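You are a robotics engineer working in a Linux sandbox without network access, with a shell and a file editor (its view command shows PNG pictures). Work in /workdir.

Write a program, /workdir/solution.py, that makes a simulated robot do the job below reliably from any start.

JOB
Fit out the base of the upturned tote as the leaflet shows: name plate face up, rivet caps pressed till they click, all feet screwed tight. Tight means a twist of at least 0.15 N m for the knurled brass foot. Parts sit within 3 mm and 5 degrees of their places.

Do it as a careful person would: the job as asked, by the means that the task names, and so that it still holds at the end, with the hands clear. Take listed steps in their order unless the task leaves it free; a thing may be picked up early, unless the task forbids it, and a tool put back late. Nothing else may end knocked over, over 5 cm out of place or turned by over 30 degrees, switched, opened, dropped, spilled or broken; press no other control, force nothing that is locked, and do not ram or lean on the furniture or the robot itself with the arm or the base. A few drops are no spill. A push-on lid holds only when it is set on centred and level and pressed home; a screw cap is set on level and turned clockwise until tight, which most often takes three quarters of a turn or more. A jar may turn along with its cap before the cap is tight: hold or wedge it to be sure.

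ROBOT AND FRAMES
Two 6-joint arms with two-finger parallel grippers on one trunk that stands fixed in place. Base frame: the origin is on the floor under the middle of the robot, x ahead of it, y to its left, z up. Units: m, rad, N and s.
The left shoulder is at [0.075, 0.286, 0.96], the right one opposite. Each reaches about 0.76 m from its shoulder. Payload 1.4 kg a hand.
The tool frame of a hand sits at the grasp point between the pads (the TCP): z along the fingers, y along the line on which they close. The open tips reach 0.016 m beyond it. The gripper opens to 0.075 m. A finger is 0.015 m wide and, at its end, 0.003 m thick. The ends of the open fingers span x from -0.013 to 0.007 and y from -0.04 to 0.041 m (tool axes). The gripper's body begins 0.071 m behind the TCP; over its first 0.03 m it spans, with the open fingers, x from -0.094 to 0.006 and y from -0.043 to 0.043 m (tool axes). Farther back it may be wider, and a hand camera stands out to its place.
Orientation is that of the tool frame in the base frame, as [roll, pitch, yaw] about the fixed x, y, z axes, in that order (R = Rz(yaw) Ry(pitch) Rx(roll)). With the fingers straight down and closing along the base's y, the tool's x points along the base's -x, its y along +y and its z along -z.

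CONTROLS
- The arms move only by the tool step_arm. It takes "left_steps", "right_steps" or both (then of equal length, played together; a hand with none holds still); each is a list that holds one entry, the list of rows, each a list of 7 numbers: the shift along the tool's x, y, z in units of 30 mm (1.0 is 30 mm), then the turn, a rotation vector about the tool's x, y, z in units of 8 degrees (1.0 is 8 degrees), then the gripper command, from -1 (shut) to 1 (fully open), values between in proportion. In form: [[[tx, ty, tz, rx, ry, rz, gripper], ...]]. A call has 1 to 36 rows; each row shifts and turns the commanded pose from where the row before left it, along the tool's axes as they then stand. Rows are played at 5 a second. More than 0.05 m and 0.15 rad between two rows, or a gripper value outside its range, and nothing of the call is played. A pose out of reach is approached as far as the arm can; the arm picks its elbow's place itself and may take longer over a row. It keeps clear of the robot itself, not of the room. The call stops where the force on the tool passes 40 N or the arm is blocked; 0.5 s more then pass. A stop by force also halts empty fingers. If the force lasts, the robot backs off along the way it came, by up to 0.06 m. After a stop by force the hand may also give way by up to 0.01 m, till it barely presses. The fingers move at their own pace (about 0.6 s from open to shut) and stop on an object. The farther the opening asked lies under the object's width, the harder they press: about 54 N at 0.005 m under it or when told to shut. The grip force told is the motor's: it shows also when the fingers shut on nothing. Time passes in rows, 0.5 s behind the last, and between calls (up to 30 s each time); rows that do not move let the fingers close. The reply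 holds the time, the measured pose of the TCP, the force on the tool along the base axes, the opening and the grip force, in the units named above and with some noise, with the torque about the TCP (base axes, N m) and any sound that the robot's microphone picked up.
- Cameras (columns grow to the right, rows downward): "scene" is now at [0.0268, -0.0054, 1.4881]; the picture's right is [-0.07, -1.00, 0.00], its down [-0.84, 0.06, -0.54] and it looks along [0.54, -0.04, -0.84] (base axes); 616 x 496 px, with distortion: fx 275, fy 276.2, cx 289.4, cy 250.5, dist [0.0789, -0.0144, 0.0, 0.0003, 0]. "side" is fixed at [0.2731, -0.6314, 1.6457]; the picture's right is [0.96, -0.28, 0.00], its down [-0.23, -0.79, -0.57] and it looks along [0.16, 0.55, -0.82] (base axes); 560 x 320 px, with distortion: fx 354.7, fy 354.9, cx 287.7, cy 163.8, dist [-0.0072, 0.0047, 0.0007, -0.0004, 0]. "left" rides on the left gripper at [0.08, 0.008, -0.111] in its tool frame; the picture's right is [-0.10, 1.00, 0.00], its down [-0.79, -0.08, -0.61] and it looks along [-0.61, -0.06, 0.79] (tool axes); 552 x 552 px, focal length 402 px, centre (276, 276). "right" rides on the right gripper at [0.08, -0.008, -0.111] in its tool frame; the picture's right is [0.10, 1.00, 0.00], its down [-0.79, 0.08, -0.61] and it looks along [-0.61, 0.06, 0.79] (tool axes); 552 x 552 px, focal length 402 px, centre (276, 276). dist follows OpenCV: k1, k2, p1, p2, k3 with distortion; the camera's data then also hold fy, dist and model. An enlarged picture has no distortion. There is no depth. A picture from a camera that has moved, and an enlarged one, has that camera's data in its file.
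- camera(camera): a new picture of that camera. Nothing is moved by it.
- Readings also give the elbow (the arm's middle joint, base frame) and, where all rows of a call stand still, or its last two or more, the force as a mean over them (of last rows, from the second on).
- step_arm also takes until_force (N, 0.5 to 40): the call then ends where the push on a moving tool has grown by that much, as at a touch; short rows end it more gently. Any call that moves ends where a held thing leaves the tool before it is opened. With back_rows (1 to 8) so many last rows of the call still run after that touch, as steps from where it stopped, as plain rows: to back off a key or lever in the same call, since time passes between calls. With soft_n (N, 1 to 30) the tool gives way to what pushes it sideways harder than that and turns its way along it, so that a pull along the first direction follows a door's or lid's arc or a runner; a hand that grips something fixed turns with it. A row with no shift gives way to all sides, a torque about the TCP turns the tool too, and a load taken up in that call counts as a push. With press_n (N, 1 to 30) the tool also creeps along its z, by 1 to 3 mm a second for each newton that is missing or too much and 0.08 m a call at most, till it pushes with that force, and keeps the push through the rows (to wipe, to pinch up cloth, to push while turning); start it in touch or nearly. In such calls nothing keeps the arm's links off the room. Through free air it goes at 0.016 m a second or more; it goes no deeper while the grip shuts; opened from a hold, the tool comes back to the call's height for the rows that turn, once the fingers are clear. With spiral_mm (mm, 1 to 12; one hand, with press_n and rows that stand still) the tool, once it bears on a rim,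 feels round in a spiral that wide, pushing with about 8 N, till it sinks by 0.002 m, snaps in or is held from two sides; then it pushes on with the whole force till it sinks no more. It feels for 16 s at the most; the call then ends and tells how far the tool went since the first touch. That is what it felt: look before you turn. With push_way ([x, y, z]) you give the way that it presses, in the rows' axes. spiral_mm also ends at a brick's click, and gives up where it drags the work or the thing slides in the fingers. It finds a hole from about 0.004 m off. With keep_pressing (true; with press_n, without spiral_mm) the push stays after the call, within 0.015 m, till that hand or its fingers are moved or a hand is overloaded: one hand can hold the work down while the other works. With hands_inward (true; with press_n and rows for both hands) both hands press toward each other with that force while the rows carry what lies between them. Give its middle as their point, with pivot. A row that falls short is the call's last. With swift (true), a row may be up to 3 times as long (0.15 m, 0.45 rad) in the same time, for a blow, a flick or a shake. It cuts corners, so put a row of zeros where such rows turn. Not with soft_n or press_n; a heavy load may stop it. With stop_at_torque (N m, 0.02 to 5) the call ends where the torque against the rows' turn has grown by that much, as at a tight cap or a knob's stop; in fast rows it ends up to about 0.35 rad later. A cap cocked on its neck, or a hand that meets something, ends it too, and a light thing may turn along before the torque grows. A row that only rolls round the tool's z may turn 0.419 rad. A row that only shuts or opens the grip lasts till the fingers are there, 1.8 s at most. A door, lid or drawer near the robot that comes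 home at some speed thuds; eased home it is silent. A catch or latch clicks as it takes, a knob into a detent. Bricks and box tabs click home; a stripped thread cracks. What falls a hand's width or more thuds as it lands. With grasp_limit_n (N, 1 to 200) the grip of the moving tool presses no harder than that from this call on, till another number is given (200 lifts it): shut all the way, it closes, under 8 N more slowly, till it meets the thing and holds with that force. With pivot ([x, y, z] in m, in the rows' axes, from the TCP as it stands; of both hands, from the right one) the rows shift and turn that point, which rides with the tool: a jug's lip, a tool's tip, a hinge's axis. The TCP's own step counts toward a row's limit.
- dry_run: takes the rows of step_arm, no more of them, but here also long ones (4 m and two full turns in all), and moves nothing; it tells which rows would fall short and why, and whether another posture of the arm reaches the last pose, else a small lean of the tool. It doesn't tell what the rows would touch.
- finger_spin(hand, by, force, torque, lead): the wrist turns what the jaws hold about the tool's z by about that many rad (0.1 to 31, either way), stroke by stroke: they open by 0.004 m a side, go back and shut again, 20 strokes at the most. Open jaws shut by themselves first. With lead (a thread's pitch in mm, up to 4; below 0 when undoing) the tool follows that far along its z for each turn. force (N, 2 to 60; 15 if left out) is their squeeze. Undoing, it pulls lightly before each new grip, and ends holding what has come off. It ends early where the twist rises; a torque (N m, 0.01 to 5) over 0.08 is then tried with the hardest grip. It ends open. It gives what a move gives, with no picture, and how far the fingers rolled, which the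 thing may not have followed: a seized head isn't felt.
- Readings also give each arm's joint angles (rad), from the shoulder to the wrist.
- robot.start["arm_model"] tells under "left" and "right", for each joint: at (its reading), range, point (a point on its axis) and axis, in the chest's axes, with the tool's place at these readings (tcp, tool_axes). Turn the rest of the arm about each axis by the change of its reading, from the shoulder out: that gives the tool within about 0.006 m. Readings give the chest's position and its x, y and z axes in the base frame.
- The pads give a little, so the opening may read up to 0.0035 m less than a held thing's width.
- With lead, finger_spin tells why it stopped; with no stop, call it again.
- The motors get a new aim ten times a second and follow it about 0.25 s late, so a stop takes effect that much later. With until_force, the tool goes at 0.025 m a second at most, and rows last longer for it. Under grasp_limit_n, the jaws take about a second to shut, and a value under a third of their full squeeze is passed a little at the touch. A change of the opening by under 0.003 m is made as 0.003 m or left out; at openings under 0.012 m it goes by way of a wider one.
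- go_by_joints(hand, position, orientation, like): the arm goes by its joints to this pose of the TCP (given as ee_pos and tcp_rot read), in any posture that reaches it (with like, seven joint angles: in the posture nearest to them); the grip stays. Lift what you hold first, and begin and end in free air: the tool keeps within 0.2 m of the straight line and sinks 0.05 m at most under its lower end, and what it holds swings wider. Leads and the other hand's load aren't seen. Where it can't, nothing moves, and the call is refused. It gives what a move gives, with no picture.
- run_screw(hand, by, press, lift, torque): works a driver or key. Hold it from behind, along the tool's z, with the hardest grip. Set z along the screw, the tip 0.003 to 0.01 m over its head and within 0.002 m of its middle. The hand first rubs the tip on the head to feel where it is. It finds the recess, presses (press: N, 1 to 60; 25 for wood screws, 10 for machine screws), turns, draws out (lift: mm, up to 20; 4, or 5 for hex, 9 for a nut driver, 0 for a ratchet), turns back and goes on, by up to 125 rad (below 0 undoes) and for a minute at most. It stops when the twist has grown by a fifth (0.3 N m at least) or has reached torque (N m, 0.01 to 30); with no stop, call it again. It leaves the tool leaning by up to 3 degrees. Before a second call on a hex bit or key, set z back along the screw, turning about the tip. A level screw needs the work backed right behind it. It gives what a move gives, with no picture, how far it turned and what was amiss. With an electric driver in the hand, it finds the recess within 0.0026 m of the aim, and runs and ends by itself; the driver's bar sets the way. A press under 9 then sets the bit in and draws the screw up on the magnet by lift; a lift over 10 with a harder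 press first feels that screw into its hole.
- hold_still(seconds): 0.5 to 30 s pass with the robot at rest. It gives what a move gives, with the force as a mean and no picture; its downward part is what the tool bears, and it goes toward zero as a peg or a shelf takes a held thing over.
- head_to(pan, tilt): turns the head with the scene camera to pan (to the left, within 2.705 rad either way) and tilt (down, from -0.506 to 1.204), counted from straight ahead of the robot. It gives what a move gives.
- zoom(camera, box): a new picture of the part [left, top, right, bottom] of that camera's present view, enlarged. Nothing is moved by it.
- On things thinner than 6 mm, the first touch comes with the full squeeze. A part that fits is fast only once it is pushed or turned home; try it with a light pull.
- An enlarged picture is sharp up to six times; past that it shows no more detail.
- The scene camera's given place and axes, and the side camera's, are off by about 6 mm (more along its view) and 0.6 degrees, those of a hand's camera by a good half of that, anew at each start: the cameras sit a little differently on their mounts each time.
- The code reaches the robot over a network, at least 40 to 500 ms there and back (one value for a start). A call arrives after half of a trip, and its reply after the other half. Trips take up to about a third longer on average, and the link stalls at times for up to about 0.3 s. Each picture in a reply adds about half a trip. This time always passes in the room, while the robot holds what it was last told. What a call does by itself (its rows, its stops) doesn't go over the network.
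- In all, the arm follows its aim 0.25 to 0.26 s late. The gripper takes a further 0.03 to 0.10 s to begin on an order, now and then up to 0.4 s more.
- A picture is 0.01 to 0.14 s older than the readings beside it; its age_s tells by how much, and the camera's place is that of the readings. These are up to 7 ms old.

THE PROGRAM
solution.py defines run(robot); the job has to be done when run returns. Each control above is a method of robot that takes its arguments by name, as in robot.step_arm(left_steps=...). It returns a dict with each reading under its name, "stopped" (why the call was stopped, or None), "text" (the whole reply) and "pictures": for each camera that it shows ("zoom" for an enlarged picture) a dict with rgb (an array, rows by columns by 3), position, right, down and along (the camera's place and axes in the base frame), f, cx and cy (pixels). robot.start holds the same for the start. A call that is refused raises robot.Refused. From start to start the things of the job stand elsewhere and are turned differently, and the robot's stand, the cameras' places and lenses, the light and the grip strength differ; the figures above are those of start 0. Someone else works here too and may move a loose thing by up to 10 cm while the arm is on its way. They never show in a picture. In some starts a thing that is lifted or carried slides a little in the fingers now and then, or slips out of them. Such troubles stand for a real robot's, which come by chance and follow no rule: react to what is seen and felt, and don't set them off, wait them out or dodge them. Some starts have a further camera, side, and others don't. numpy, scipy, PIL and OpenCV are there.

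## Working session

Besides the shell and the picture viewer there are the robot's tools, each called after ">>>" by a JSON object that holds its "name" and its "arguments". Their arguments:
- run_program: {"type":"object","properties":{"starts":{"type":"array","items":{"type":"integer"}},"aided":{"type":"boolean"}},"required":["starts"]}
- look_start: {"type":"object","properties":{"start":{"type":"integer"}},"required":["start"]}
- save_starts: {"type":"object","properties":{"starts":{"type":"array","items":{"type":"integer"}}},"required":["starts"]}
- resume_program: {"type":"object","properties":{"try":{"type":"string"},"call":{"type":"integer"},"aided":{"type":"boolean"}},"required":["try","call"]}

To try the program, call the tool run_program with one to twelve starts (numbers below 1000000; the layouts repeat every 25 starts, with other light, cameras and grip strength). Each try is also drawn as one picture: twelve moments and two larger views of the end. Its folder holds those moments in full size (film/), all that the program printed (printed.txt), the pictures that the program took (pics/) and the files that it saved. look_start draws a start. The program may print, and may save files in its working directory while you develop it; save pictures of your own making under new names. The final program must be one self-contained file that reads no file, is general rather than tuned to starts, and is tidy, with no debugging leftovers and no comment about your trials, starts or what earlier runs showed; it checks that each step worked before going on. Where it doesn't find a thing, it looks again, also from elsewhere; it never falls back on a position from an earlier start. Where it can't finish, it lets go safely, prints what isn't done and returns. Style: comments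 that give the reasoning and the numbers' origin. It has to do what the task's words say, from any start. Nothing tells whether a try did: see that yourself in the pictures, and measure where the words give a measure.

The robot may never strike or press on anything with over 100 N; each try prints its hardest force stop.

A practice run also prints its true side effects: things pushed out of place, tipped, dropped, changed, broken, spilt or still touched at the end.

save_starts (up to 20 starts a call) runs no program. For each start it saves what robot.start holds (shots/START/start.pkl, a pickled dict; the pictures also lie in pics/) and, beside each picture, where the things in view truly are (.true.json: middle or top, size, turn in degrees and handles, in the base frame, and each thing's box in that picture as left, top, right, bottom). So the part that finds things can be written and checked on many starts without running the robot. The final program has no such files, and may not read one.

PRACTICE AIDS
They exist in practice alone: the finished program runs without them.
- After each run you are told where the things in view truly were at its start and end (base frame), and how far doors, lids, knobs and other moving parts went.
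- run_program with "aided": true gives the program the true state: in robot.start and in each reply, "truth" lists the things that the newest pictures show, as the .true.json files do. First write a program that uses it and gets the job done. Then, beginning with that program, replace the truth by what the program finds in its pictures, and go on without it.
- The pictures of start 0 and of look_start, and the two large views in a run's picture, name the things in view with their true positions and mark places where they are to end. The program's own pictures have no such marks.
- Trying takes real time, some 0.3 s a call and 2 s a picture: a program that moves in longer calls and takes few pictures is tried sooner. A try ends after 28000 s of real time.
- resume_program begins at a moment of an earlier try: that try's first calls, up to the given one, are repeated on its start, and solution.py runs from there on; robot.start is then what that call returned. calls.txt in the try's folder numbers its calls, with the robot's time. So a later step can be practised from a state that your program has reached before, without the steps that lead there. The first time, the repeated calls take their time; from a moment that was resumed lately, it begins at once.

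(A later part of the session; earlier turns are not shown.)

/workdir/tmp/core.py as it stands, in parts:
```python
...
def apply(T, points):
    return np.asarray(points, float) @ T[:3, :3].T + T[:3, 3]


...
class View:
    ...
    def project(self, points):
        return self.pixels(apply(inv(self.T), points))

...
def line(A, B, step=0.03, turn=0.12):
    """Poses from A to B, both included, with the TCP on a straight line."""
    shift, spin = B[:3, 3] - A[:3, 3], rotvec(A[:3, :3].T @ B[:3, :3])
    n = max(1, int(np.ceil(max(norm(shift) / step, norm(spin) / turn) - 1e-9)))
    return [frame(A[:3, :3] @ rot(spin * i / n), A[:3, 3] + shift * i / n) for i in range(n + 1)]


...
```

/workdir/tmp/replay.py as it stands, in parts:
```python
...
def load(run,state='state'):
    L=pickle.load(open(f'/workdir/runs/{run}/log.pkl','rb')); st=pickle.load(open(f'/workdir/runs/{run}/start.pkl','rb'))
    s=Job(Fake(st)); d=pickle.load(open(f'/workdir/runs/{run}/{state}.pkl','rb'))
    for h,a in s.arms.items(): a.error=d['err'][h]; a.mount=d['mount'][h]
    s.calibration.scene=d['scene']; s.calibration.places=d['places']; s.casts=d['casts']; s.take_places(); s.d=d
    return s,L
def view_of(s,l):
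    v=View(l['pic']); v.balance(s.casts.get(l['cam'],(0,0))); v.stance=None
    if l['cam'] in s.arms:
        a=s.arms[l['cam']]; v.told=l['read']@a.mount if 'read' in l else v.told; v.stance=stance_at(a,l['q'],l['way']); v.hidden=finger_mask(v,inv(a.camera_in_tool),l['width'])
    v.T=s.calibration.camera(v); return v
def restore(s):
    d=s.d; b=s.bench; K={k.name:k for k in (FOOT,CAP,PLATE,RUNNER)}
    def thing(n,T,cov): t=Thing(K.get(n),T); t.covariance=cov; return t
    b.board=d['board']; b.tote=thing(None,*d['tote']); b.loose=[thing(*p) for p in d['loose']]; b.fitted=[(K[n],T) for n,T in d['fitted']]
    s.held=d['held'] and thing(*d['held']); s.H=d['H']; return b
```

```bash
cd /workdir && cat src/j_work.py; cat dev/common.py dev/t16.py
```

```text
# ---------------------------------------------------------------------------------------------------------------
# The handwork
# ---------------------------------------------------------------------------------------------------------------
HOLD_N = 40
TWIST_N = 38                            # the pads slip on a foot's rim at about 0.011 m times this, which spares the thread
TIGHT_NM = 0.22                         # half as much again as is asked, on top of the joints' friction


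def pin_tips(kind):
    return (POST if kind in (PLATE, CAP) else STUD).height


def bell(x, sigma):
    return np.exp(-0.5 * (x / sigma) ** 2) / (sigma * np.sqrt(2 * np.pi))


class Sighting:
    """How the camera may misjudge a held part's holes against their pins, as weighted samples. It sees them about 1 mm too
    near, give or take 1.2 mm and at times much more, and 0.5 mm off across its line of sight. Places are in the tote's
    axes: sideways from the pins, and over the leather."""

    def __init__(self, kind, rest, S, sight):
        draw, n, holes = np.random.default_rng(0), 5000, np.array(kind.holes or [np.zeros(3)])
        self.errors = (0.0012 * draw.standard_t(3, (n, 1, 1)) - 0.001) * sight + 0.0005 * draw.normal(size=(n, 1, 3))
        self.errors = self.errors + 0.006 * np.abs(holes[:, :1]) * draw.normal(size=(n, len(holes), 2)) @ S[:3, 1:3].T
        self.weights = np.full(n, 1 / n)
        self.tips, self.rest = pin_tips(kind), min(rest, pin_tips(kind) - 0.003)

    def finds(self, places):
        """For each sample and hole, the chance that the pin's tip finds it: it does from 1.4 mm off."""
        return 0.95 / (1 + (np.linalg.norm(places[..., :2] - self.errors[..., :2], axis=-1) / 0.0014) ** 4)

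    def best(self):
        """The places that are likeliest to be over the pins, and the height at which the part seems to meet their tips."""
        places = self.errors[np.random.default_rng(0).choice(len(self.weights), 150, p=self.weights), :, :2]
        return (places[np.argmax(self.finds(places[:, None]).prod(2) @ self.weights)],
                self.tips + self.weights @ self.errors[..., 2].mean(1))

    def learn(self, landed, ended):
        """Takes in where the holes met the pins' tips and where they ended up. Returns the chance that all are on: then
        they have slid to the pins and sunk. Otherwise they have stayed where they landed, one at least at the tips' height."""
        found, true = self.finds(landed), ended - self.errors
        top, span = true[..., 2].max(1), self.tips - self.rest
        sunk = np.interp(top, (self.rest - 0.0012, self.rest, self.tips - 0.001), (0, 2 / span, 0))
        on = found.prod(1) * sunk * bell(np.linalg.norm(true[..., :2], axis=-1).mean(1), 0.0005) * bell(0, 0.0005)
        slid = np.linalg.norm((ended - landed)[:, :2], axis=1).mean()
        off = ((1 - found.prod(1)) * np.where(true[..., 2] < self.tips - 0.003, found, 1).prod(1)
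               * bell(top - self.tips, 0.0005) * np.mean([bell(slid, s) * bell(0, s) for s in (0.0006, 0.0015)]))
        odd = 0.01 / 0.006 ** 3         # one dab in a hundred ends anywhere within some millimetres
        chance = self.weights @ on / (self.weights @ (on + off + odd))
        self.weights = self.weights * (on + off + odd) / (self.weights @ (on + off + odd))
        return chance


class Work(Survey):
    def spot(self, arm, part, known=False):
        """Looks at a loose part from the hand that hovers over it. If it is not there, it is forgotten."""
        kind = part.kind
        score, seen = self.identify(arm, kind, part.T @ frame(p=kind.height / 2 * UP), known)
        self.note("spot", kind.name, round(score, 2), seen.middle - part.middle, round(np.degrees(seen.tilt)))
        if score < 0.5:
            self.bench.loose.remove(part)
            raise Trouble(f"the {kind.name} is not where it was")
        part.T, part.covariance = seen.T, seen.covariance

    def pick(self, arm, part, grip):
        """Takes a part, unless it turns out to lie so that the grip has to be chosen anew."""
        kind, axis = part.kind, part.T[:3, 2]
        self.jaws(arm, opening(kind))
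        self.reach_for(arm, shifted(grip(part.T), HOVER * UP))
        self.spot(arm, part, known=True)
        if norm(part.T[:3, 2] - axis) > 0.15 or np.isinf(strain(arm, grip(part.T), opening(kind) - 0.003, self.obstacles(arm, part))):
            return
        self.grasp(arm, part, grip, (HOVER / 2, 0.0))

    def grasp(self, arm, part, grip, heights):
        """Comes down on a part, with a look from each of the heights, and lifts it."""
        kind = part.kind
        for height in heights:
            self.settle(arm, shifted(grip(part.T), height * UP), 0.002, 0.002)
            part.loosen(0.0003, 0.0003)
            part.refine(self.look_at(arm, kind, part.T, 0.008), 0.003)
        self.settle(arm, grip(part.T), 0.001, 0.001)
        self.jaws(arm, 0.0, grasp_limit_n=HOLD_N)
        self.bench.loose.remove(part)
        self.H = squared(kind, inv(arm.tool) @ part.T)
        part.loosen(0.0004, 0.0003, 0.015, 0.0 if kind.round else 0.015)
        self.held, self.taken_from, part.T = part, part.T, self.H
        self.rise(arm)
        arm.stray = np.zeros(3)
        self.see_held(arm)

    def release(self, arm):
        self.ease_off(arm)
        part, self.held = self.held, None
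        part.T = arm.tool @ self.H
        self.jaws(arm, opening(part.kind))
        return part

    def put_down(self, arm, S):
        """Sets the held part down at S, and looks how it has come to lie. On its side it would roll away, so there it is
        kept between the fingers, looked at with the hand upright, and taken again from as far toward its top as can be."""
        kind = self.held.kind
        self.reach_for(arm, shifted(S @ inv(self.H), HOVER * UP))
        P, _ = on_floor(kind, shifted(S @ inv(self.H), -0.0005 * UP), min(BOARD_Z, lowest(kind, S)))
        self.settle(arm, shifted(P, 0.003 * UP), 0.002)
        self.bear(arm, [(P, 0), (P, 1)], self.H[:3, 3])
        part = self.release(arm)
        self.bench.loose.append(part)
        if abs(S[2, 2]) < 0.65:
            self.call("hold_still", seconds=1.0)
            self.swing_round(arm, part, lambda P: abs(P[2, 0]))
            self.spot(arm, part)
            grip = abs(part.T[2, 2]) < 0.65 and self.swing_round(arm, part, lambda P: abs(lean_in_hand(inv(P) @ part.T)))
            if grip:
                return self.grasp(arm, part, grip, (0.002,))
        self.rise(arm)
        self.spot(arm, part)

    def swing_round(self, arm, part, cost):
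        """Swings the open hand round a part that lies on its side between the fingers, to the grip whose tool pose costs
        least. Returns that grip, or None if there is no room."""
        kind, now, boxes = part.kind, arm.tool, self.obstacles(arm, part)
        facing = np.arctan2(-now[0, 1], now[1, 1])
        yaw = facing + wrap(np.arctan2(part.T[1, 2], part.T[0, 2]) - facing, np.pi)
        poses = [round_grip(kind, part.T, attitude(yaw, lean)) for lean in LEANS]
        _, best = cheapest([(3 * cost(P), (P,)) for P in poses], lambda P: strain(arm, P, opening(kind), boxes))
        if best is None:
            return None
        self.go(arm, [now] + [shifted(round_grip(kind, part.T, P[:3, :3]), 0.002 * UP) for P in line(now, best[0], turn=0.08)])
        return functools.partial(round_grip, kind, R=best[0][:3, :3])

    def holes(self, arm, S):
        """Where the held part's holes are on the tote: sideways from their places at S, and over the leather."""
        holes = self.held.kind.holes or [np.zeros(3)]
        return apply(inv(self.bench.tote.T) @ arm.tool @ self.H, holes) - apply(S, holes) * (1, 1, 0)

    def pose_for(self, S, aims, height):
        """The tool's pose that puts the held part's holes at aims from their places at S, at that height."""
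        turn = 0.0 if len(aims) == 1 else (aims[0] - aims[1]) @ S[:2, 1] / (2 * self.held.kind.holes[0][0])
        return self.bench.tote.T @ frame(rot_z(turn) @ S[:3, :3], (*(S[:2, 3] + aims.mean(0)), height)) @ inv(self.H)

    def set_on(self, arm, S):
        """Lets the held part down on its pins toward S, its pose on the tote. The camera's error is as large as the holes'
        play, so the part is dabbed down, each time at the likeliest place left. The arm is so soft that a miss costs only
        two newtons, and the height at which it stops tells of the camera's error."""
        kind = self.held.kind
        self.reach_for(arm, shifted(self.bench.tote.T @ S @ inv(self.H), HOVER * UP))
        view = self.see_tote(arm)
        self.see_held(arm, view)
        # A cap stands 2 mm proud till it is pressed, and fingertips that reach under a part meet the leather before it does.
        rest = S[2, 3] + max(0.002 * (kind is CAP), on_floor(kind, S @ inv(self.H), -0.001)[1])
        sighting = Sighting(kind, rest, S, self.bench.tote.T[:3, :3].T @ unit(apply(arm.tool, self.H[:3, 3]) - view.T[:3, 3]))
        for _ in range(14):
            aims, level = sighting.best()
            for _ in range(2):
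                self.settle(arm, self.pose_for(S, aims, level + 0.005), 0.0007, 0.002, apply(self.H, kind.holes or [np.zeros(3)]))
                self.see_held(arm, self.see_tote(arm))
                over = self.holes(arm, S)
                if np.linalg.norm(over[:, :2] - aims, axis=1).max() < 0.0012:
                    break
            self.note("aim", aims, "over", over)
            self.rise(arm, level - 0.001 - over[:, 2].mean(), 0.002)
            landed = self.holes(arm, S)
            self.rise(arm, -0.007, 0.002)
            self.see_held(arm, self.see_tote(arm))
            chance = sighting.learn(landed, self.holes(arm, S))
            self.note("dab", landed, self.holes(arm, S), round(chance, 2))
            if chance > 0.92:
                return self.sink(arm, S)
            self.rise(arm, 0.013)
        raise Trouble(f"the {kind.name} does not go on")

    def sink(self, arm, S):
        """Bears lightly on the part, which is on its pins, till it sinks no more."""
        for _ in range(4):
            holes = self.holes(arm, S)
            P = self.pose_for(S, holes[:, :2], max(holes[:, 2].mean() - 0.002, S[2, 3]))
            self.bear(arm, [(P, 4)] * 2, self.H[:3, 3])
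            self.note("sink", self.holes(arm, S))
            if holes[:, 2].mean() - self.holes(arm, S)[:, 2].mean() < 0.0005:
                return

    def see_seated(self, arm, kind, at):
        """The pose on the tote of a part that should be on its pins near the pose at, or None if it is not. The pins
        fix its place, so that the slanting view tells its height, to 2 mm. Only a slab can lie on their tips."""
        view = self.see_tote(arm)
        part = Thing(kind, self.bench.tote.T @ at, 0.0005, 0.003, 0.03, 0.0 if kind.round else 0.005)
        found = part.refine(view, 0.004) and present(kind, view, part.T)
        if kind.round and not found:
            view = self.look_at(arm, kind, part.T, 0.008)
            found = part.refine(view, 0.004) and present(kind, view, part.T)
        seen = inv(self.bench.tote.T) @ part.T
        self.note("seated", kind.name, found, seen[:3, 3], round(np.degrees(np.arccos(min(1, seen[2, 2]))), 1))
        on_pins = apply(seen, kind.holes or [np.zeros(3)])[:, 2].max() < pin_tips(kind) * (1.0 if kind.round else 0.55)
        return seen if found and on_pins and norm((seen - at)[:2, 3]) < 0.0025 else None

    def stance(self, pose, width, lean=0.0, way=(0, 0, 0)):
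        """The arm and attitude that serve best for the tool's pose(attitude), leaning about as much as is asked, and for
        going some way on from there."""
        def cost(arm, R):
            return strain(arm, pose(R), width, boxes[arm]) + min(3.0, strain(arm, shifted(pose(R), way), width, FENCE))

        boxes = {arm: self.obstacles(arm) for arm in self.arms.values()}
        _, best = cheapest([(lean_cost(other - lean) + 0.3 * (arm is not self.working), (arm, attitude(yaw, other)))
                            for yaw in YAWS for other in LEANS for arm in boxes], cost)
        if best is None:
            raise Trouble("a place on the tote is out of reach")
        return best

    def press(self, at):
        """Bears with the shut fingertips on the cap at a pose on the tote, harder and harder till it is heard to snap.
        It takes up to 25 N, and the robot stops by itself at 40 N."""
        def pose(R):
            return shifted(slab_grip(CAP, R, 0.0, -CAP.height), (self.bench.tote.T @ at)[:3, 3])

        arm, R = self.stance(lambda R: shifted(pose(R), 0.001 * UP), 0.0)
        self.jaws(arm, opening(CAP))
        self.reach_for(arm, shifted(pose(R), HOVER * UP))
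        self.see_tote(arm)
        self.jaws(arm, 0.0)
        P = pose(R)
        self.settle(arm, shifted(P, 0.004 * UP))
        point = apply(inv(P) @ self.bench.tote.T @ at, CAP.height * UP)
        self.bear(arm, [(shifted(P, 0.002 * UP), 0), (P, 0), (P, 3)], point)
        for force in (12, 19, 26, 33):
            stopped = self.bear(arm, [(P, force - 3), (P, force), (P, force)], point)
            self.note("press", force, arm.force[2], (inv(P) @ arm.tool)[:3, 3], self.snapped, stopped)
            if stopped or self.snapped:
                break
        self.rise(arm)
        self.jaws(arm, opening(CAP))

    def swing(self, at, goal):
        """Lifts one end of the tote just off the board by the stud at a pose on it, and carries that stud to the point
        goal. The tote is too heavy to slide or to lift whole; an end takes about 15 N. The force is built up from what
        is missing to a point that runs a little ahead, at about the arm's own stiffness, so that nothing jumps."""
        def pose(R):
            return round_grip(STUD, self.bench.tote.T @ at, R)

        way = goal - (self.bench.tote.T @ at)[:3, 3]
        arm, R = self.stance(pose, opening(STUD), rad(20), way)     # leaning leaves the wrist room to give
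        self.jaws(arm, opening(STUD))
        self.reach_for(arm, shifted(pose(R), HOVER * UP))
        self.see_tote(arm)
        self.settle(arm, pose(R))
        self.jaws(arm, 0.0, grasp_limit_n=50)
        if not self.gripping(arm, STUD):
            raise Trouble("the stud is not in the hand")
        start, stood, point, pull = arm.tool, self.bench.tote.T, FINGERTIPS[0], 8 * UP
        for _ in range(35):
            gone = apply(arm.tool, point) - apply(start, point)
            left = (way - gone) * (1, 1, 0)
            self.bench.tote.T = shifted(stood, gone * (0.6, 0.6, 0))        # roughly, till it is looked at again
            self.note("swing", gone, pull / 1000, arm.force / 1000)
            if norm(left) < 0.003 or norm(pull[:2]) > 13 or pull[2] > 23 or arm.solve(shifted(start, gone), arm.q) is None:
                break
            step = left * min(1.0, 0.004 / norm(left)) * (gone[2] > 0.002 or pull[2] > 15)
            lag = step if norm(pull[:2]) == 0 else ahead - gone * (1, 1, 0)
            ahead = gone * (1, 1, 0) + step
            pull = pull + 250 * lag + 300 * (0.005 - gone[2]) * UP
            if self.bear(arm, [(shifted(start, ahead + 0.003 * UP), 0)], point, pull):
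                break
        for share in (0.6, 0.3, 0.0):
            self.bear(arm, [(shifted(start, gone * (1, 1, 0)), 0)], point, share * pull[2] * UP)
        self.ease_off(arm)
        self.jaws(arm, opening(STUD))
        self.rise(arm)

    def screw(self, at):
        """Turns the foot that sits at a pose on the tote clockwise, stroke by stroke, till it is down and tight."""
        bench = self.bench
        level = frame(p=(bench.tote.T @ at)[:3, 3])
        boxes = {arm: self.obstacles(arm, at) for arm in self.arms.values()}
        cost, lean, first, last, arm = min(((*stroke(arm, level, boxes[arm]), arm) for arm in boxes), key=lambda way: way[0])
        if np.isinf(cost):
            raise Trouble("the foot is out of reach")
        self.note("stroke", arm.hand, round(cost, 2), *np.degrees([lean, first, last]).round())
        yaws = np.linspace(first, last, round((first - last) / rad(10)) + 1)

        def poses(at):
            return [round_grip(FOOT, frame(p=(bench.tote.T @ at)[:3, 3]), attitude(yaw, lean)) for yaw in yaws]

        self.jaws(arm, opening(FOOT))
        self.reach_for(arm, shifted(poses(at)[0], HOVER * UP))
        seat, turned, stops = at, 0.0, 0
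        while turned < 8 * 2 * np.pi and stops < 7:
            at = self.see_seated(arm, FOOT, frame(p=(*seat[:2, 3], at[2, 3])))
            if at is None:
                raise Trouble("the foot is not on its stud")
            # The thread takes four turns and 4 mm. The oftener the foot has stood fast, the less its height is doubted.
            if stops >= 2 and (turned > 3.5 * 2 * np.pi or at[2, 3] < RUNNER.height + 0.0005 * (stops + 1)):
                return self.rise(arm)
            path = poses(at)
            self.settle(arm, path[0], 0.001, 0.0012)
            self.jaws(arm, 0.0, grasp_limit_n=TWIST_N)
            point, before = apply(inv(path[0]) @ bench.tote.T, at[:3, 3]), arm.tool
            force = 4 if turned < 2 * np.pi else 2      # to start the thread; later it would only make slipping pads sink
            self.bear(arm, [(path[0], force)], point)
            stopped = self.bear(arm, [(P, force) for P in path[1:]], point, stop_at_torque=TIGHT_NM)
            turn = -rotvec(arm.tool[:3, :3] @ before[:3, :3].T)[2]
            self.note("turn", round(turned / 2 / np.pi, 2), round(np.degrees(turn)), stopped, arm.torque, arm.force / 1000, arm.width, arm.squeeze)
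            turned += max(turn, 0.3)
            stops = stops + 1 if stopped and (stops == 0 or turn < 0.6) else 0
            self.ease_off(arm)
            self.jaws(arm, opening(FOOT))
            self.go(arm, [arm.tool] + path[:max(1, round(turn / rad(10)))][::-1])
        raise Trouble("the foot does not come tight")

    def note(self, *words):
        pass
import pickle, time
np.set_printoptions(precision=4,suppress=True,linewidth=200)
class Spy:
    """keeps the truth and the pictures"""
    def __init__(s,robot): s.r=robot; s.start=robot.start; s.Refused=robot.Refused; s.things=list(robot.start.get('truth') or []); s.n=0; s.pic=None
    def __getattr__(s,name):
        def f(**k):
            r=getattr(s.r,name)(**k); s.n+=1
            if r.get('truth'): s.things=r['truth']
            if r.get('pictures'): s.pic=list(r['pictures'].values())[0]
            return r
        return f
def draw(kind,view,T,img=None,col=(0,255,0),k=1):
    img=cv2.resize(view.rgb[...,::-1],None,fx=k,fy=k,interpolation=cv2.INTER_CUBIC) if img is None else img
    C=inv(view.T)@T
    for u,v in np.clip((view.pixels(apply(C,outline(kind,view,C)[0]))+0.5)*k-0.5,-1e4,1e4): cv2.circle(img,(int(u*16),int(v*16)),10,col,-1,cv2.LINE_AA,4)
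    return img
class Dev(Job):
    verbose=False
    def __init__(s,robot):
        super().__init__(Spy(robot)); s.log=[]; s.moves=[]; s.off=s.all=None
    def look(s,camera,box=None):
        view=super().look(camera,box); arm=s.arms.get(camera); s.view=view
        s.log.append(dict(n=s.robot.n,cam=camera,box=box,pic=s.robot.pic,T=view.T,truth=s.robot.things,tote=s.bench.tote and s.bench.tote.T,H=s.H if s.held else None,
                          M=inv(arm.camera_in_tool) if arm else None,read=arm and arm.read,q=arm and arm.q,way=arm and arm.way,cast=s.casts.get(camera),width=arm.width if arm else None))
        return view
    def note(s,*w):
        if w[0] in ('tote','held','view','bench','sink') and not s.verbose: return
        if w[0]=='dab': w=w+(s.tr(s.held.kind.name,(s.view.T@inv(s.view.stance[0].camera_in_tool))[:3,3]) or [0]*4)[1:4] if isinstance(s.tr(s.held.kind.name),tuple) else w
        print(s.robot.n,*[(x*1000).round(1).tolist() if isinstance(x,np.ndarray) else x for x in w])
    def find(s,name,near=None,things=None):
        L=[t for t in (things or s.robot.things) if name in t['name']]
        if near is not None: L.sort(key=lambda t:norm(np.array(t['centre'])[:2]-near[:2]))
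        return L[0] if L else None
    def tr(s,name,near=None):
        t=s.find(name,near); b=s.find('bag')
        if not t or not b: return None
        return name,(apply(inv(flat(*b['centre'][:2],TOTE_Z,rad(b['yaw']))),t['centre'])*1000).round(1).tolist(),round(t['yaw']-b['yaw'],1),t['tilt'],'bag',b['centre'],b['yaw'],b['tilt']
    def say(s,arm,tag=''):
        ex=[l for l in s.reply['text'].split('\n') if not any(l.startswith(x) for x in('time','left_','right_','chest','head','left joints','right joints','stops so'))]
        T=arm.tool
        print(s.robot.n,tag,s.reply['time'],T[:3,3],'z',T[:3,2].round(3),'yaw',round(np.degrees(np.arctan2(-T[0,1],T[1,1])),1),'F',arm.force,'T',arm.torque,'w',arm.width,arm.squeeze,ex)
    def shot(s,tag):
        v=s.view; img=None
        for k,at in s.bench.landmarks()+s.bench.fitted: img=draw(k,v,s.bench.tote.T@at,img,(255,0,0),k=2)
        if s.held: img=draw(s.held.kind,v,v.T@inv(v.stance[0].camera_in_tool)@s.H,img,k=2)
        cv2.imwrite(f'{s.robot.n:04d}_{tag}.jpg',img)
    def from_truth(s,things):
        b=s.bench; g=lambda n:[t for t in things if n in t['name']]
        t=g('plate')[0]; P=s.off@flat(*t['centre'][:2],REST_Z,rad(t['yaw']))
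        b.loose=[Thing(PLATE,P,.004,.001,.005,.02)]+[Thing(RUNNER,s.off@flat(*t['centre'][:2],REST_Z,rad(t['yaw'])),.004,.001,.005,.02) for t in g('runner')]
        for k in (FOOT,CAP):
            for t in g(k.name):
                T=flat(*t['centre'][:2],BOARD_Z if t['centre'][2]>0.751 else TABLE_Z,0)
                if t['tilt']>170: T=T@frame(rot([np.pi,0,0]),(0,0,k.height))
                elif t['tilt']>10:
                    d=np.sign(t['centre'][0]-b.board[0,3]); T=frame(rot([0,d*rad(t['tilt']),0]),t['centre'])@frame(p=(0,0,-k.height/2))
                b.loose.append(Thing(k,s.off@T,.004,.001,0.005 if t['tilt'] in (0,180) else 0.1,0))
    def startup(s,hands):
        s.all={(t['name'],tuple(t['centre'])):t for t in s.robot.things}
        s.find_bench()
        for h in hands:
            a=s.arms[h]; s.calibrate(a)
            print(h,'misfit',np.round(max(s.calibration.misfits),1))
        for l in s.log: s.all.update({(t['name'],tuple(t['centre'])):t for t in l['truth']})
        s.all=list(s.all.values())
        if s.all:
            t=s.find('bag',None,s.all); T=s.bench.tote.T; T0=flat(*t['centre'][:2],TOTE_Z,heading(T)+wrap(rad(t['yaw'])-heading(T),np.pi))
            s.off=T@inv(T0); s.from_truth(s.all); print(s.robot.n,'off',T[:3,3]-T0[:3,3],heading(s.off))
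        s.keep(); pickle.dump(s.calibration,open('cal.pkl','wb')) if 0 else 0
    def keep(s,name='state'):
        d=dict(err={h:a.error for h,a in s.arms.items()},mount={h:a.mount for h,a in s.arms.items()},jaw={h:a.jaw for h,a in s.arms.items()},scene=s.calibration.scene,places=s.calibration.places,off=s.off,all=s.all,
               board=s.bench.board,tote=(s.bench.tote.T,s.bench.tote.covariance),casts=s.casts,loose=[(p.kind.name,p.T,p.covariance) for p in s.bench.loose],fitted=[(k.name,T) for k,T in s.bench.fitted],
               held=s.held and (s.held.kind.name,s.held.T,s.held.covariance),H=s.H)
        pickle.dump(d,open(name+'.pkl','wb')); print('kept',name,'at call',s.robot.n)
    def save(s): pickle.dump(s.moves,open('moves.pkl','wb')); pickle.dump(s.log,open('log.pkl','wb')); pickle.dump({k:v for k,v in s.robot.start.items()},open('start.pkl','wb'))
    def restore(s,path):
        d=pickle.load(open(f'/workdir/runs/{path}.pkl','rb')); c=s.calibration; b=s.bench; K={k.name:k for k in (FOOT,CAP,PLATE,RUNNER)}
        def thing(n,T,cov): t=Thing(K.get(n),T); t.covariance=cov; return t
        for h,a in s.arms.items(): a.error=d['err'][h]; a.mount=d['mount'][h]; a.jaw=d['jaw'][h]
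        c.scene=d['scene']; c.places=d['places']; s.off=d['off']; s.all=d['all']
        b.board=d['board']; b.tote=thing(None,*d['tote']); s.casts=d['casts']; b.loose=[thing(*p) for p in d['loose']]; b.fitted=[(K[n],T) for n,T in d['fitted']]
        s.held=d['held'] and thing(*d['held']); s.H=d['H']
    def finish(s,kind,seat):
        s.shot('set_'+kind.name); super().finish(kind,seat); s.shot('done_'+kind.name)
        print(s.robot.n,'DONE',s.tr(kind.name,(inv(s.off)@s.bench.tote.T@seat)[:3,3]) if s.off is not None else kind.name,'t',s.reply['time'],'cpu',round(time.process_time()))
    def call(s,control,**k):
        r=super().call(control,**k)
        s.moves.append(dict(n=s.robot.n,control=control,args=k,reply={a:b for a,b in r.items() if a not in('pictures','truth')}))
        odd=[l for l in r['text'].split('\n') if not any(l.startswith(x) for x in('time','left_','right_','chest','head','left joints','right joints','stops so')) and l.strip()]
        if odd and not r['stopped'] and control=='step_arm' and 'heard' not in r['text'].lower(): print(s.robot.n,'ODD',[o[:150] for o in odd])
        if 'heard' in r['text'].lower(): print(s.robot.n,'HEARD',r['text'].lower().split('heard')[1][:60].split('\n')[0])
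        if r['stopped'] and 'stop_at_torque' not in k: print(s.robot.n,'STOPPED',r['stopped'])
        return r
    def steps(s):
        for kind,seats in STEPS.items():
            for i,seat in enumerate(s.hardest_first(seats)):
                if any(k is kind and norm((at-seat)[:2,3])<0.005 for k,at in s.bench.fitted): continue
                if not s.fit(kind,seat): print('GAVE UP'); return
                s.keep(f'{kind.name}{i}')
        for a in s.arms.values(): s.park(a)
import os
START=int(os.getcwd().split('start')[-1].split('_')[0]) if 'start' in os.getcwd() else -1
def run(robot):
    s=Dev(robot)
    try:
        s.startup(['left','right']); b=s.bench
        b.loose=[]; s.search(); s.keep('found'); s.steps()
    finally: s.save()
```

```bash
cd /workdir && cat src/c_view.py; cat tmp/replay.py tmp/sim1.py tmp/sim2.py tmp/cf1.py
```

```text
# ---------------------------------------------------------------------------------------------------------------
# Pictures
# ---------------------------------------------------------------------------------------------------------------
class View:
    """One picture, its camera, and colour maps that shadows hardly change.

    blue   = log(B/R): about -0.8 on leather, -0.5 on wood, 0 on grey things, +0.25 on the mat.
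    yellow = log(G/R) - 0.42 blue: near 0 on all of those and 0.1 to 0.25 on brass.
    """

    def __init__(self, picture):
        self.rgb = np.asarray(picture["rgb"])
        axes = np.array([picture["right"], picture["down"], picture["along"]], float).T
        self.told = frame(Rotation.from_matrix(axes).as_matrix(), picture["position"])
        self.T = self.told              # replaced by the calibrated pose where there is one
        self.f = float(picture["f"])
        self.focal = vec(self.f, picture.get("fy", self.f))
        self.centre = vec(picture["cx"], picture["cy"]) - 0.5
        self.dist = np.array(picture.get("dist", np.zeros(5)), float)
        smooth = np.log(cv2.GaussianBlur(self.rgb.astype(np.float32) + 4, (0, 0), 0.7))
        self.light = smooth.mean(2)
        self.blue = smooth[..., 2] - smooth[..., 0]
        self.yellow = smooth[..., 1] - smooth[..., 0] - 0.42 * self.blue
        self.hidden = np.zeros(self.light.shape, np.uint8)
        self.board = None               # its pose, where its edge may hide a part

    def balance(self, cast):
        """Takes out the camera's colour cast."""
        self.blue, self.yellow = self.blue - np.float32(cast[0]), self.yellow - np.float32(cast[1])

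    def pixels(self, X):
        """Pixels of points in the camera's frame."""
        n = X[..., :2] / np.maximum(X[..., 2:], 1e-3)
        if self.dist.any():
            k1, k2, _, _, k3 = self.dist
            r2 = np.minimum((n ** 2).sum(-1, keepdims=True), 3.0)
            n = n * (1 + r2 * (k1 + r2 * (k2 + r2 * k3)))
        return n * self.focal + self.centre

    def project(self, points):
        return self.pixels(apply(inv(self.T), points))

    def rays(self, uv):
        """Directions through pixels, in the camera's frame, scaled to z = 1."""
        n = (np.asarray(uv, float) - self.centre) / self.focal
        if self.dist.any():
            n = cv2.undistortPoints(n.reshape(-1, 1, 2), np.eye(3), self.dist).reshape(n.shape)
        return np.concatenate([n, np.ones_like(n[..., :1])], -1)

    def on_level(self, uv, z):
        """Where the rays through pixels meet the height z."""
        d = self.rays(uv) @ self.T[:3, :3].T
        return self.T[:3, 3] + d * (z - self.T[2, 3]) / np.minimum(d[..., 2:], -1e-3)

    def behind_board(self, X):
        """Which points (camera's frame) lie beside the board and so low that its edge hides them."""
        if self.board is None:
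            return np.zeros(len(X), bool)
        eye, points = apply(inv(self.board), self.T[:3, 3]), apply(inv(self.board) @ self.T, X)
        crossing = points + points[:, 2:] / (points[:, 2:] - eye[2]) * (eye - points)
        return (points[:, 2] < 0) & (np.abs(points[:, :2]) > BOARD_HALF).any(1) & (np.abs(crossing[:, :2]) < BOARD_HALF + 0.002).all(1)

    def sample(self, image, uv):
        """Values of a map at a grid of pixels; NaN outside the picture."""
        uv = uv.astype(np.float32)
        return cv2.remap(image, uv[..., 0], uv[..., 1], cv2.INTER_LINEAR,
                         borderMode=cv2.BORDER_CONSTANT, borderValue=(np.nan,) * 4)


class Rectangle:
    """A level rectangle of known size and height whose sides can be followed in a picture."""

    def __init__(self, half, z, pitch, response):
        self.z, self.pitch, self.response = z, pitch, response
        # Middle, direction, outward normal and half length of each side.
        self.sides = ([(vec(0, s * half[1], 0), vec(1, 0, 0), vec(0, s, 0), half[0]) for s in (1, -1)]
                      + [(vec(s * half[0], 0, 0), vec(0, 1, 0), vec(s, 0, 0), half[1]) for s in (1, -1)])
        self.points = np.array([(side, *(middle + t * along)) for side, (middle, along, _, length) in enumerate(self.sides)
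                                for t in np.arange(-length, length, 6 * pitch)])

    def marks(self, view, C, reach, slant):
        """Points on the sides as rows (side, x/z, y/z). C is the rectangle's supposed pose in the camera. The strip
        round each side is laid flat and searched for the best straight line within reach (m) and slant (rad)."""
        marks = []
        step = self.pitch * (0.2 if reach < 0.006 else 0.5)
        for side, (middle, along, out, half) in enumerate(self.sides):
            t = np.arange(-half + 0.004, half - 0.004, self.pitch)
            width = reach + half * slant + 6 * self.pitch
            d = np.arange(-width, width, step)
            X = apply(C, middle + t[:, None, None] * along + d[None, :, None] * out)
            uv = np.where(X[..., 2:] > 0.03, view.pixels(X), -9)
            shown = view.sample(1 - view.hidden.astype(np.float32), uv) > 0.99
            maps = [cv2.blur(np.nan_to_num(view.sample(image, uv)), (1, 5)) for image in (view.blue, view.yellow, view.light)]
            margin = round(4 * self.pitch / step)
            shown = cv2.erode(shown.astype(np.uint8), np.ones((5, 2 * margin + 1)), borderValue=0) > 0
            response = np.where(shown, self.response(*maps, lambda image, by: np.roll(image, -round(by / step), 1)), 0)
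            best = (1.2, None, None)    # about ten rows of a clear line
            for s in np.arange(-slant, slant + 1e-9, step / half):
                shear = np.float32([[1, s * self.pitch / step, s * t[0] / step], [0, 1, 0]])
                score = cv2.warpAffine(np.minimum(response, 0.25).astype(np.float32), shear, response.shape[::-1],
                                       flags=cv2.INTER_LINEAR | cv2.WARP_INVERSE_MAP).sum(0) * (np.abs(d) <= reach)
                if score.max() > best[0]:
                    best = (score.max(), s, d[score.argmax()])
            if best[1] is None:
                continue
            near = np.abs(d[None] - best[2] - best[1] * t[:, None]) < 2 * self.pitch
            weight = response ** 2 * near * (shown | ~near).all(1, keepdims=True)
            for i in range(0, len(t), 6):
                w = weight[i:i + 6]
                if (w.max(1) > 0.04 ** 2).sum() >= 4:
                    X = apply(C, middle + (along * (w.sum(1) @ t[i:i + 6]) + out * (w.sum(0) @ d)) / w.sum())
                    marks.append((side, X[0] / X[2], X[1] / X[2]))
        return np.array(marks).reshape(-1, 3)

    def errors(self, marks, C, f):
        """Pixel distances of the marks from the sides, if the rectangle lies at C."""
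        lines = np.array([np.cross(apply(C, middle), C[:3, :3] @ along) for middle, along, _, _ in self.sides])
        lines = (lines / np.linalg.norm(lines[:, :2], axis=1)[:, None])[marks[:, 0].astype(int)]
        return ((lines[:, :2] * marks[:, 1:]).sum(1) + lines[:, 2]) * f

    def information(self, marks, C, f):
        """The information matrix of the pose C, for a small motion in the camera's axes. A mark is good to 0.2 px, but
        a whole view to no better than 0.3 mm and 0.1 degrees, which is what the calibration leaves unexplained."""
        errors = self.errors(marks, C, f)
        J = np.array([self.errors(marks, nudge(d * 1e-6) @ C, f) - errors for d in np.eye(6)]).T / 1e-6 / 0.2
        return np.linalg.inv(np.linalg.inv(J.T @ J + np.eye(6)) + np.diag(np.r_[[0.0003] * 3, rad([0.1] * 3)] ** 2))

    def fit(self, view, C, reach=0.008):
        """The pose in the camera, its information matrix and the number of sides seen; or None."""
        doubt = np.r_[[reach / 2] * 3, [reach * 2] * 3]
        x = np.zeros(6)
        for window in [reach] * (reach > 0.012) + [min(reach, 0.008), 0.002]:
            marks = self.marks(view, nudge(x) @ C, window, window / self.sides[0][3] * 0.8)
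            if len(marks) < 8:
                return None
            x = least_squares(lambda x: np.r_[self.errors(marks, nudge(x) @ C, view.f) / 0.2, x / doubt], x,
                              x_scale=doubt, loss="soft_l1", f_scale=2, max_nfev=30).x
        C = nudge(x) @ C
        marks = marks[np.abs(self.errors(marks, C, view.f)) < 0.6]
        seen = np.bincount(marks[:, 0].astype(int), minlength=4) >= 4
        marks = marks[seen[marks[:, 0].astype(int)]]
        return (C, self.information(marks, C, view.f), int(seen.sum())) if seen.any() else None


def seam_response(blue, yellow, light, beyond):
    """A pale ridge with the same leather on both flanks."""
    flanks = np.array([beyond(blue, by) for by in (0.0024, -0.0024, 0.0036, -0.0036)])
    leather = (flanks.max(0) < -0.35) & (np.ptp(flanks, axis=0) < 0.17) & (np.abs(yellow) < 0.13)
    return np.maximum(blue - flanks.max(0) - 0.03, 0) * leather


def mat_response(blue, yellow, light, beyond):
    """A step from the blue mat to wood, which is lighter than the runners and less yellow than brass."""
    inner, outer = ([beyond(image, by) for image in (blue, yellow, light)] for by in (-0.005, 0.005))
    mat_to_wood = (inner[0] > -0.1) & (inner[0] - outer[0] > 0.3) & (outer[2] > inner[2] - 0.1) & (outer[1] - inner[1] < 0.09)
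    return np.maximum(beyond(blue, -0.001) - beyond(blue, 0.001) - 0.03, 0) * mat_to_wood


SEAM = Rectangle(STITCH_HALF, TOTE_Z, 0.001, seam_response)
MAT = Rectangle(MAT_HALF, BOARD_Z, 0.002, mat_response)


def aim_at_mat(view, C):
    """The turn of the camera, within 8 degrees, that best lays the mat's sides (at C) on steps from blue to wood."""
    inner, outer = (apply(C, [p + by * MAT.sides[int(side)][2] for side, *p in MAT.points]) for by in (-0.012, 0.012))
    blue = cv2.GaussianBlur(np.clip(view.blue, -0.3, 0.1), (0, 0), view.f / 150) + np.where(view.hidden, np.nan, 0).astype(np.float32)
    turns = rad(np.array(list(itertools.product(np.arange(-8, 8.1, 0.7), np.arange(-8, 8.1, 0.7), np.arange(-7, 7.1, 1.4)))))
    R = Rotation.from_rotvec(turns).as_matrix().transpose(0, 2, 1)
    score = np.nansum(view.sample(blue, view.pixels(inner @ R)) - view.sample(blue, view.pixels(outer @ R)), 1)
    return frame(rot(turns[np.argmax(score - 60 * (turns ** 2).sum(1))]))


def fingertips(view, M, width):
    """Rays to the corners of both fingertips, or None unless both stand dark against plain wood or leather."""
    rays = []
    for side in (-1, 1):
        u, v = view.pixels(apply(M, TIP_CORNER * (1, side, 1) + (0, side * width / 2, 0))).round().astype(int)
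        patch = view.rgb[v - 28:v + 36, u - 30:u + 30, 0].astype(np.float32)
        patch = cv2.resize(cv2.GaussianBlur(patch, (0, 0), 0.5), None, fx=8, fy=8, interpolation=cv2.INTER_CUBIC)
        finger, ground = np.percentile(patch, (4, 60))
        dark = cv2.morphologyEx((patch < (finger + ground) / 2).astype(np.uint8), cv2.MORPH_OPEN, np.ones((9, 9)))
        _, labels = cv2.connectedComponents(dark)
        if ground < 1.7 * finger or not labels[-1].any():
            return None
        rows, columns = np.nonzero(labels == np.bincount(labels[-1][labels[-1] > 0]).argmax())
        top, middle = rows.min(), int(columns[rows < rows.min() + 16].mean())
        if top < 56 or not 56 < middle < patch.shape[1] - 56 or top > len(patch) - 56 or (rows < top + 24).sum() > 1400:
            return None
        beyond = patch[top - 56:top - 20, middle - 56:middle + 56]
        if beyond.min() < 0.75 * beyond.max() or view.blue[v - 28 + (top - 36) // 8, u - 30 + middle // 8] > -0.25:
            return None
        # The edge lies halfway between the brightness of the finger and that of the ground just beyond it.
        window = patch[top - 32:top + 48, middle - 48:middle + 48]
        rows, columns = np.nonzero(window < (np.median(beyond) + np.percentile(window, 5)) / 2)
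        tip = vec(middle - 48 + columns[rows < rows.min() + 16].mean() + 0.5, top - 32 + rows.min()) / 8 - 0.5
        rays.append(view.rays(tip + (u - 30, v - 28)))
    return np.array(rays)


def patches(view, image, z, half, pitch):
    """Yields (contrast, pose) of the level rectangles at the height z that stand out most in a map, best first. The
    contrast is taken against the most similar of the four neighbouring strips, so that corners and bands count little."""
    middle, reach = vec(0.45, -0.07, z), 0.62
    grid = middle + np.stack(np.meshgrid(*[np.arange(-reach, reach, pitch)] * 2, [0.0]), -1)[:, :, 0]
    uv = np.where(apply(inv(view.T), grid)[..., 2:] > 0.03, view.project(grid), -9)
    level = np.nan_to_num(view.sample(np.where(view.hidden, 0, image).astype(np.float32), uv))
    (a, b), rim = np.round(half / pitch).astype(int), int(np.ceil((0.003 + 0.1 * half[1]) / pitch))
    best, yaws = np.full(level.shape, -np.inf), np.zeros(level.shape)
    for yaw in np.arange(-180, 0, 2) if a > b else [0]:
        turn = cv2.getRotationMatrix2D((reach / pitch,) * 2, float(yaw), 1)
        turned = cv2.warpAffine(level, turn, level.shape)
        sides, ends = cv2.blur(turned, (2 * a + 1, 2 * rim + 1)), cv2.blur(turned, (2 * rim + 1, 2 * b + 1))
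        around = np.max([np.roll(strips, way * (n + rim + 2), axis) for way in (-1, 1)
                         for strips, n, axis in ((sides, b, 0), (ends, a, 1))], 0)
        contrast = cv2.warpAffine(cv2.blur(turned, (2 * a + 1, 2 * b + 1)) - around, turn, level.shape, flags=cv2.WARP_INVERSE_MAP)
        yaws, best = np.where(contrast > best, rad(yaw), yaws), np.maximum(contrast, best)
    best[(np.abs(grid - middle)[..., :2] > (0.35, 0.6 - half[0])).any(-1)] = -np.inf
    while True:
        at = np.unravel_index(best.argmax(), best.shape)
        T = flat(*grid[at], yaws[at])
        yield best[at], T
        best[(np.abs(apply(inv(T), grid)[..., :2]) < 1.5 * half + 0.004).all(-1)] = -np.inf
import sys,pickle,time; sys.path.insert(0,'/workdir/tmp')
import core
from core import *
np.set_printoptions(precision=3,suppress=True,linewidth=200)
class Fake:
    def __init__(s,start): s.start=start
def load(run,state='state'):
    L=pickle.load(open(f'/workdir/runs/{run}/log.pkl','rb')); st=pickle.load(open(f'/workdir/runs/{run}/start.pkl','rb'))
    s=Job(Fake(st)); d=pickle.load(open(f'/workdir/runs/{run}/{state}.pkl','rb'))
    for h,a in s.arms.items(): a.error=d['err'][h]; a.mount=d['mount'][h]
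    s.calibration.scene=d['scene']; s.calibration.places=d['places']; s.casts=d['casts']; s.take_places(); s.d=d
    return s,L
def view_of(s,l):
    v=View(l['pic']); v.balance(s.casts.get(l['cam'],(0,0))); v.stance=None
    if l['cam'] in s.arms:
        a=s.arms[l['cam']]; v.told=l['read']@a.mount if 'read' in l else v.told; v.stance=stance_at(a,l['q'],l['way']); v.hidden=finger_mask(v,inv(a.camera_in_tool),l['width'])
    v.T=s.calibration.camera(v); return v
def restore(s):
    d=s.d; b=s.bench; K={k.name:k for k in (FOOT,CAP,PLATE,RUNNER)}
    def thing(n,T,cov): t=Thing(K.get(n),T); t.covariance=cov; return t
    b.board=d['board']; b.tote=thing(None,*d['tote']); b.loose=[thing(*p) for p in d['loose']]; b.fitted=[(K[n],T) for n,T in d['fitted']]
    s.held=d['held'] and thing(*d['held']); s.H=d['H']; return b
import sys; sys.path.insert(0,'tmp')
from offl import *
import core
class Fake:
    def __init__(s,start): s.start=start
class Sim(Job):
    def note(s,*w):
        if w[0] in ('room','aside','places'): print('  ',*w)
    def pick(s,arm,part,grip):
        s.working=arm; s.H=squared(part.kind,inv(grip(part.T))@part.T); s.held=part; s.bench.loose.remove(part)
    def put_down(s,arm,S):
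        part,s.held=s.held,None; part.T=tipped(part.kind,S); s.bench.loose.append(part); print('   put at',part.T[:2,3])
    def walk_tote(s,goal): s.bench.tote.T=goal
def full_truth(n):
    TT=truth(n)
    import os,re
    extra=json.load(open('tmp/extra.json')) if os.path.exists('tmp/extra.json') else {}
    return TT+extra.get(str(n),[])
def make(n):
    s=Sim(Fake(pickle.load(open(f'shots/{n}/start.pkl','rb')))); TT=full_truth(n); b=s.bench=bench_of(TT)
    b.board[2,3]=BOARD_Z
    for p in b.loose:
        if p.kind.round:
            t=min([t for t in TT if p.kind.name in t['name']],key=lambda t:norm(np.array(t['centre'][:2])-p.T[:2,3]))
            if t['tilt']>170: p.T=p.T@frame(rot([np.pi,0,0]),(0,0,p.kind.height))
            elif t['tilt']>10:
                d=np.sign(t['centre'][0]-b.board[0,3]); p.T=frame(rot([0,d*rad(t['tilt']),0]),t['centre'])@frame(p=(0,0,-p.kind.height/2))
    return s
def tipped(kind,S):
    z=S[:3,2]; t=np.arccos(z[2]); goal=0 if t<rad(45) else np.pi if t>rad(125) else rad(92)
    ax=np.cross(UP,z); R=rot(unit(ax)*(goal-t))@S[:3,:3] if norm(ax)>1e-6 else S[:3,:3]
    T=frame(R,S[:3,3]); return shifted(T,(BOARD_Z-lowest(kind,T))*UP)
def play(s,log=print):
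    b=s.bench; worst=0
    for kind,seats in STEPS.items():
        for seat in s.hardest_first(seats):
            out=[]; t0=time.time()
            if not any(p.kind is kind for p in b.loose): log('  ',kind.name,'unknown'); continue
            for leg in range(6):
                try: arm,part,grip=s.choose(kind,seat)
                except Trouble as e: out.append('NO GRIP'); worst=np.inf; break
                P=grip(part.T); H=squared(kind,inv(P)@part.T); c0=strain(arm,P,opening(kind),s.obstacles(arm,part))
                b.loose.remove(part); cost,(to,S)=s.plan(part,seat).going_on(arm,H)
                out.append(f"{arm.hand[0]} {part.T[:2,3].round(2)} tilt {np.degrees(part.tilt):.0f} grip {c0:.1f} lean {np.degrees(lean_in_hand(H)):.0f} {'seat' if to else 'DOWN'} {cost:.1f}")
                if S is None: worst=np.inf; break
                if to:
                    b.fitted.append((kind,seat))
                    if kind is FOOT:
                        c=min((stroke(a,frame(p=(b.tote.T@seat)[:3,3]),s.obstacles(a,seat)) for a in s.arms.values()),key=lambda w:w[0])
                        out.append('NO STROKE' if np.isinf(c[0]) else f'stroke {c[0]:.1f} lean {np.degrees(c[1]):.0f} by {np.degrees(c[2]-c[3]):.0f}')
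                    break
                part.T=tipped(kind,S) if kind.round else S; b.loose.append(part)
            log('  ',kind.name,f'{time.time()-t0:.0f}s',' | '.join(out))
if __name__=='__main__':
    for n in map(int,sys.argv[1:]):
        print('layout',n); s=make(n)
        t0=time.time(); s.make_room(); print('   room time',round(time.time()-t0))
        play(s); sys.stdout.flush()
import sys; sys.path.insert(0,'tmp')
from sim1 import *
import replay
for run in sys.argv[1:]:
    j,L=replay.load(run,'found'); replay.restore(j); j.__class__=Sim
    print(run); t0=time.time(); j.make_room(); print('   room time',round(time.time()-t0)); play(j); sys.stdout.flush()
import sys; sys.path.insert(0,'/workdir/tmp')
from replay import *
s,L=load('048_start8','found'); off=s.d['off']; p=apply(off,(0.361,-0.446,0.754)); ims=[]
print('board frame',apply(inv(s.bench.board),p))
for l in L:
    if l['n'] in (110,169): print(l['n'],l['box'])
    if l['n']>224: break
    v=view_of(s,l); uv=v.project(p); X=apply(inv(v.T),p); h=int(0.04*v.f/X[2])
    if X[2]<0 or (uv<0).any() or uv[0]>=v.rgb.shape[1] or uv[1]>=v.rgb.shape[0] or v.hidden[int(uv[1]),int(uv[0])]: continue
    M=np.float32([[h/150,0,uv[0]-h],[0,h/150,uv[1]-h]]); im=cv2.warpAffine(v.rgb[...,::-1],M,(300,300),flags=cv2.INTER_CUBIC|cv2.WARP_INVERSE_MAP)
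    cv2.putText(im,f"{l['n']} {l['cam']} {0.014*v.f/X[2]:.0f}px",(5,20),0,.6,(0,255,255),2); ims.append(im)
while len(ims)%5: ims.append(ims[0]*0)
cv2.imwrite('tmp/o.png',np.vstack([np.hstack(ims[i:i+5]) for i in range(0,len(ims),5)]))
```

```bash
cd /workdir && cat > tmp/top1.py <<'EOF'
import sys; sys.path.insert(0,'/workdir/tmp')
from replay import *
# top-down rectified view of the board from the scene enlargement used in search
ims=[]
for run in sys.argv[1:]:
    s,L=load(run,'found'); restore(s)
    ls=[l for l in L if l['cam']=='scene' and l['box'] is not None]
    l=max(ls[:8],key=lambda l:(l['box'][2]-l['box'][0]))
    v=view_of(s,l)
    xs,ys=np.arange(-0.45,0.45,0.0006),np.arange(0.2,-0.2,-0.0006)
    g=np.stack(np.meshgrid(xs,ys,[0.0]),-1)[:,:,0]
    uv=v.project(apply(s.bench.board,g)).astype(np.float32)
    im=cv2.remap(v.rgb[...,::-1],uv[...,0],uv[...,1],cv2.INTER_CUBIC)
    for x in np.arange(-0.4,0.41,0.05):
        u=int((x+0.45)/0.0006); cv2.line(im,(u,0),(u,8),(0,255,255)); cv2.putText(im,f'{x:.2f}',(u-18,22),0,.4,(0,255,255))
    for y in np.arange(-0.15,0.16,0.05):
        u=int((0.2-y)/0.0006); cv2.line(im,(0,u),(8,u),(0,255,255)); cv2.putText(im,f'{y:.2f}',(10,u+4),0,.4,(0,255,255))
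    ims.append(im)
cv2.imwrite('tmp/o.png',np.vstack(ims))
EOF
python3 tmp/top1.py 048_start8 047_start5; ls runs | tail -12
```

```text
042_start9
043_start0
044_start0
044_start3
045_start2
045_start3
046_start1
046_start3
047_start3
047_start5
048_start3
048_start8
```

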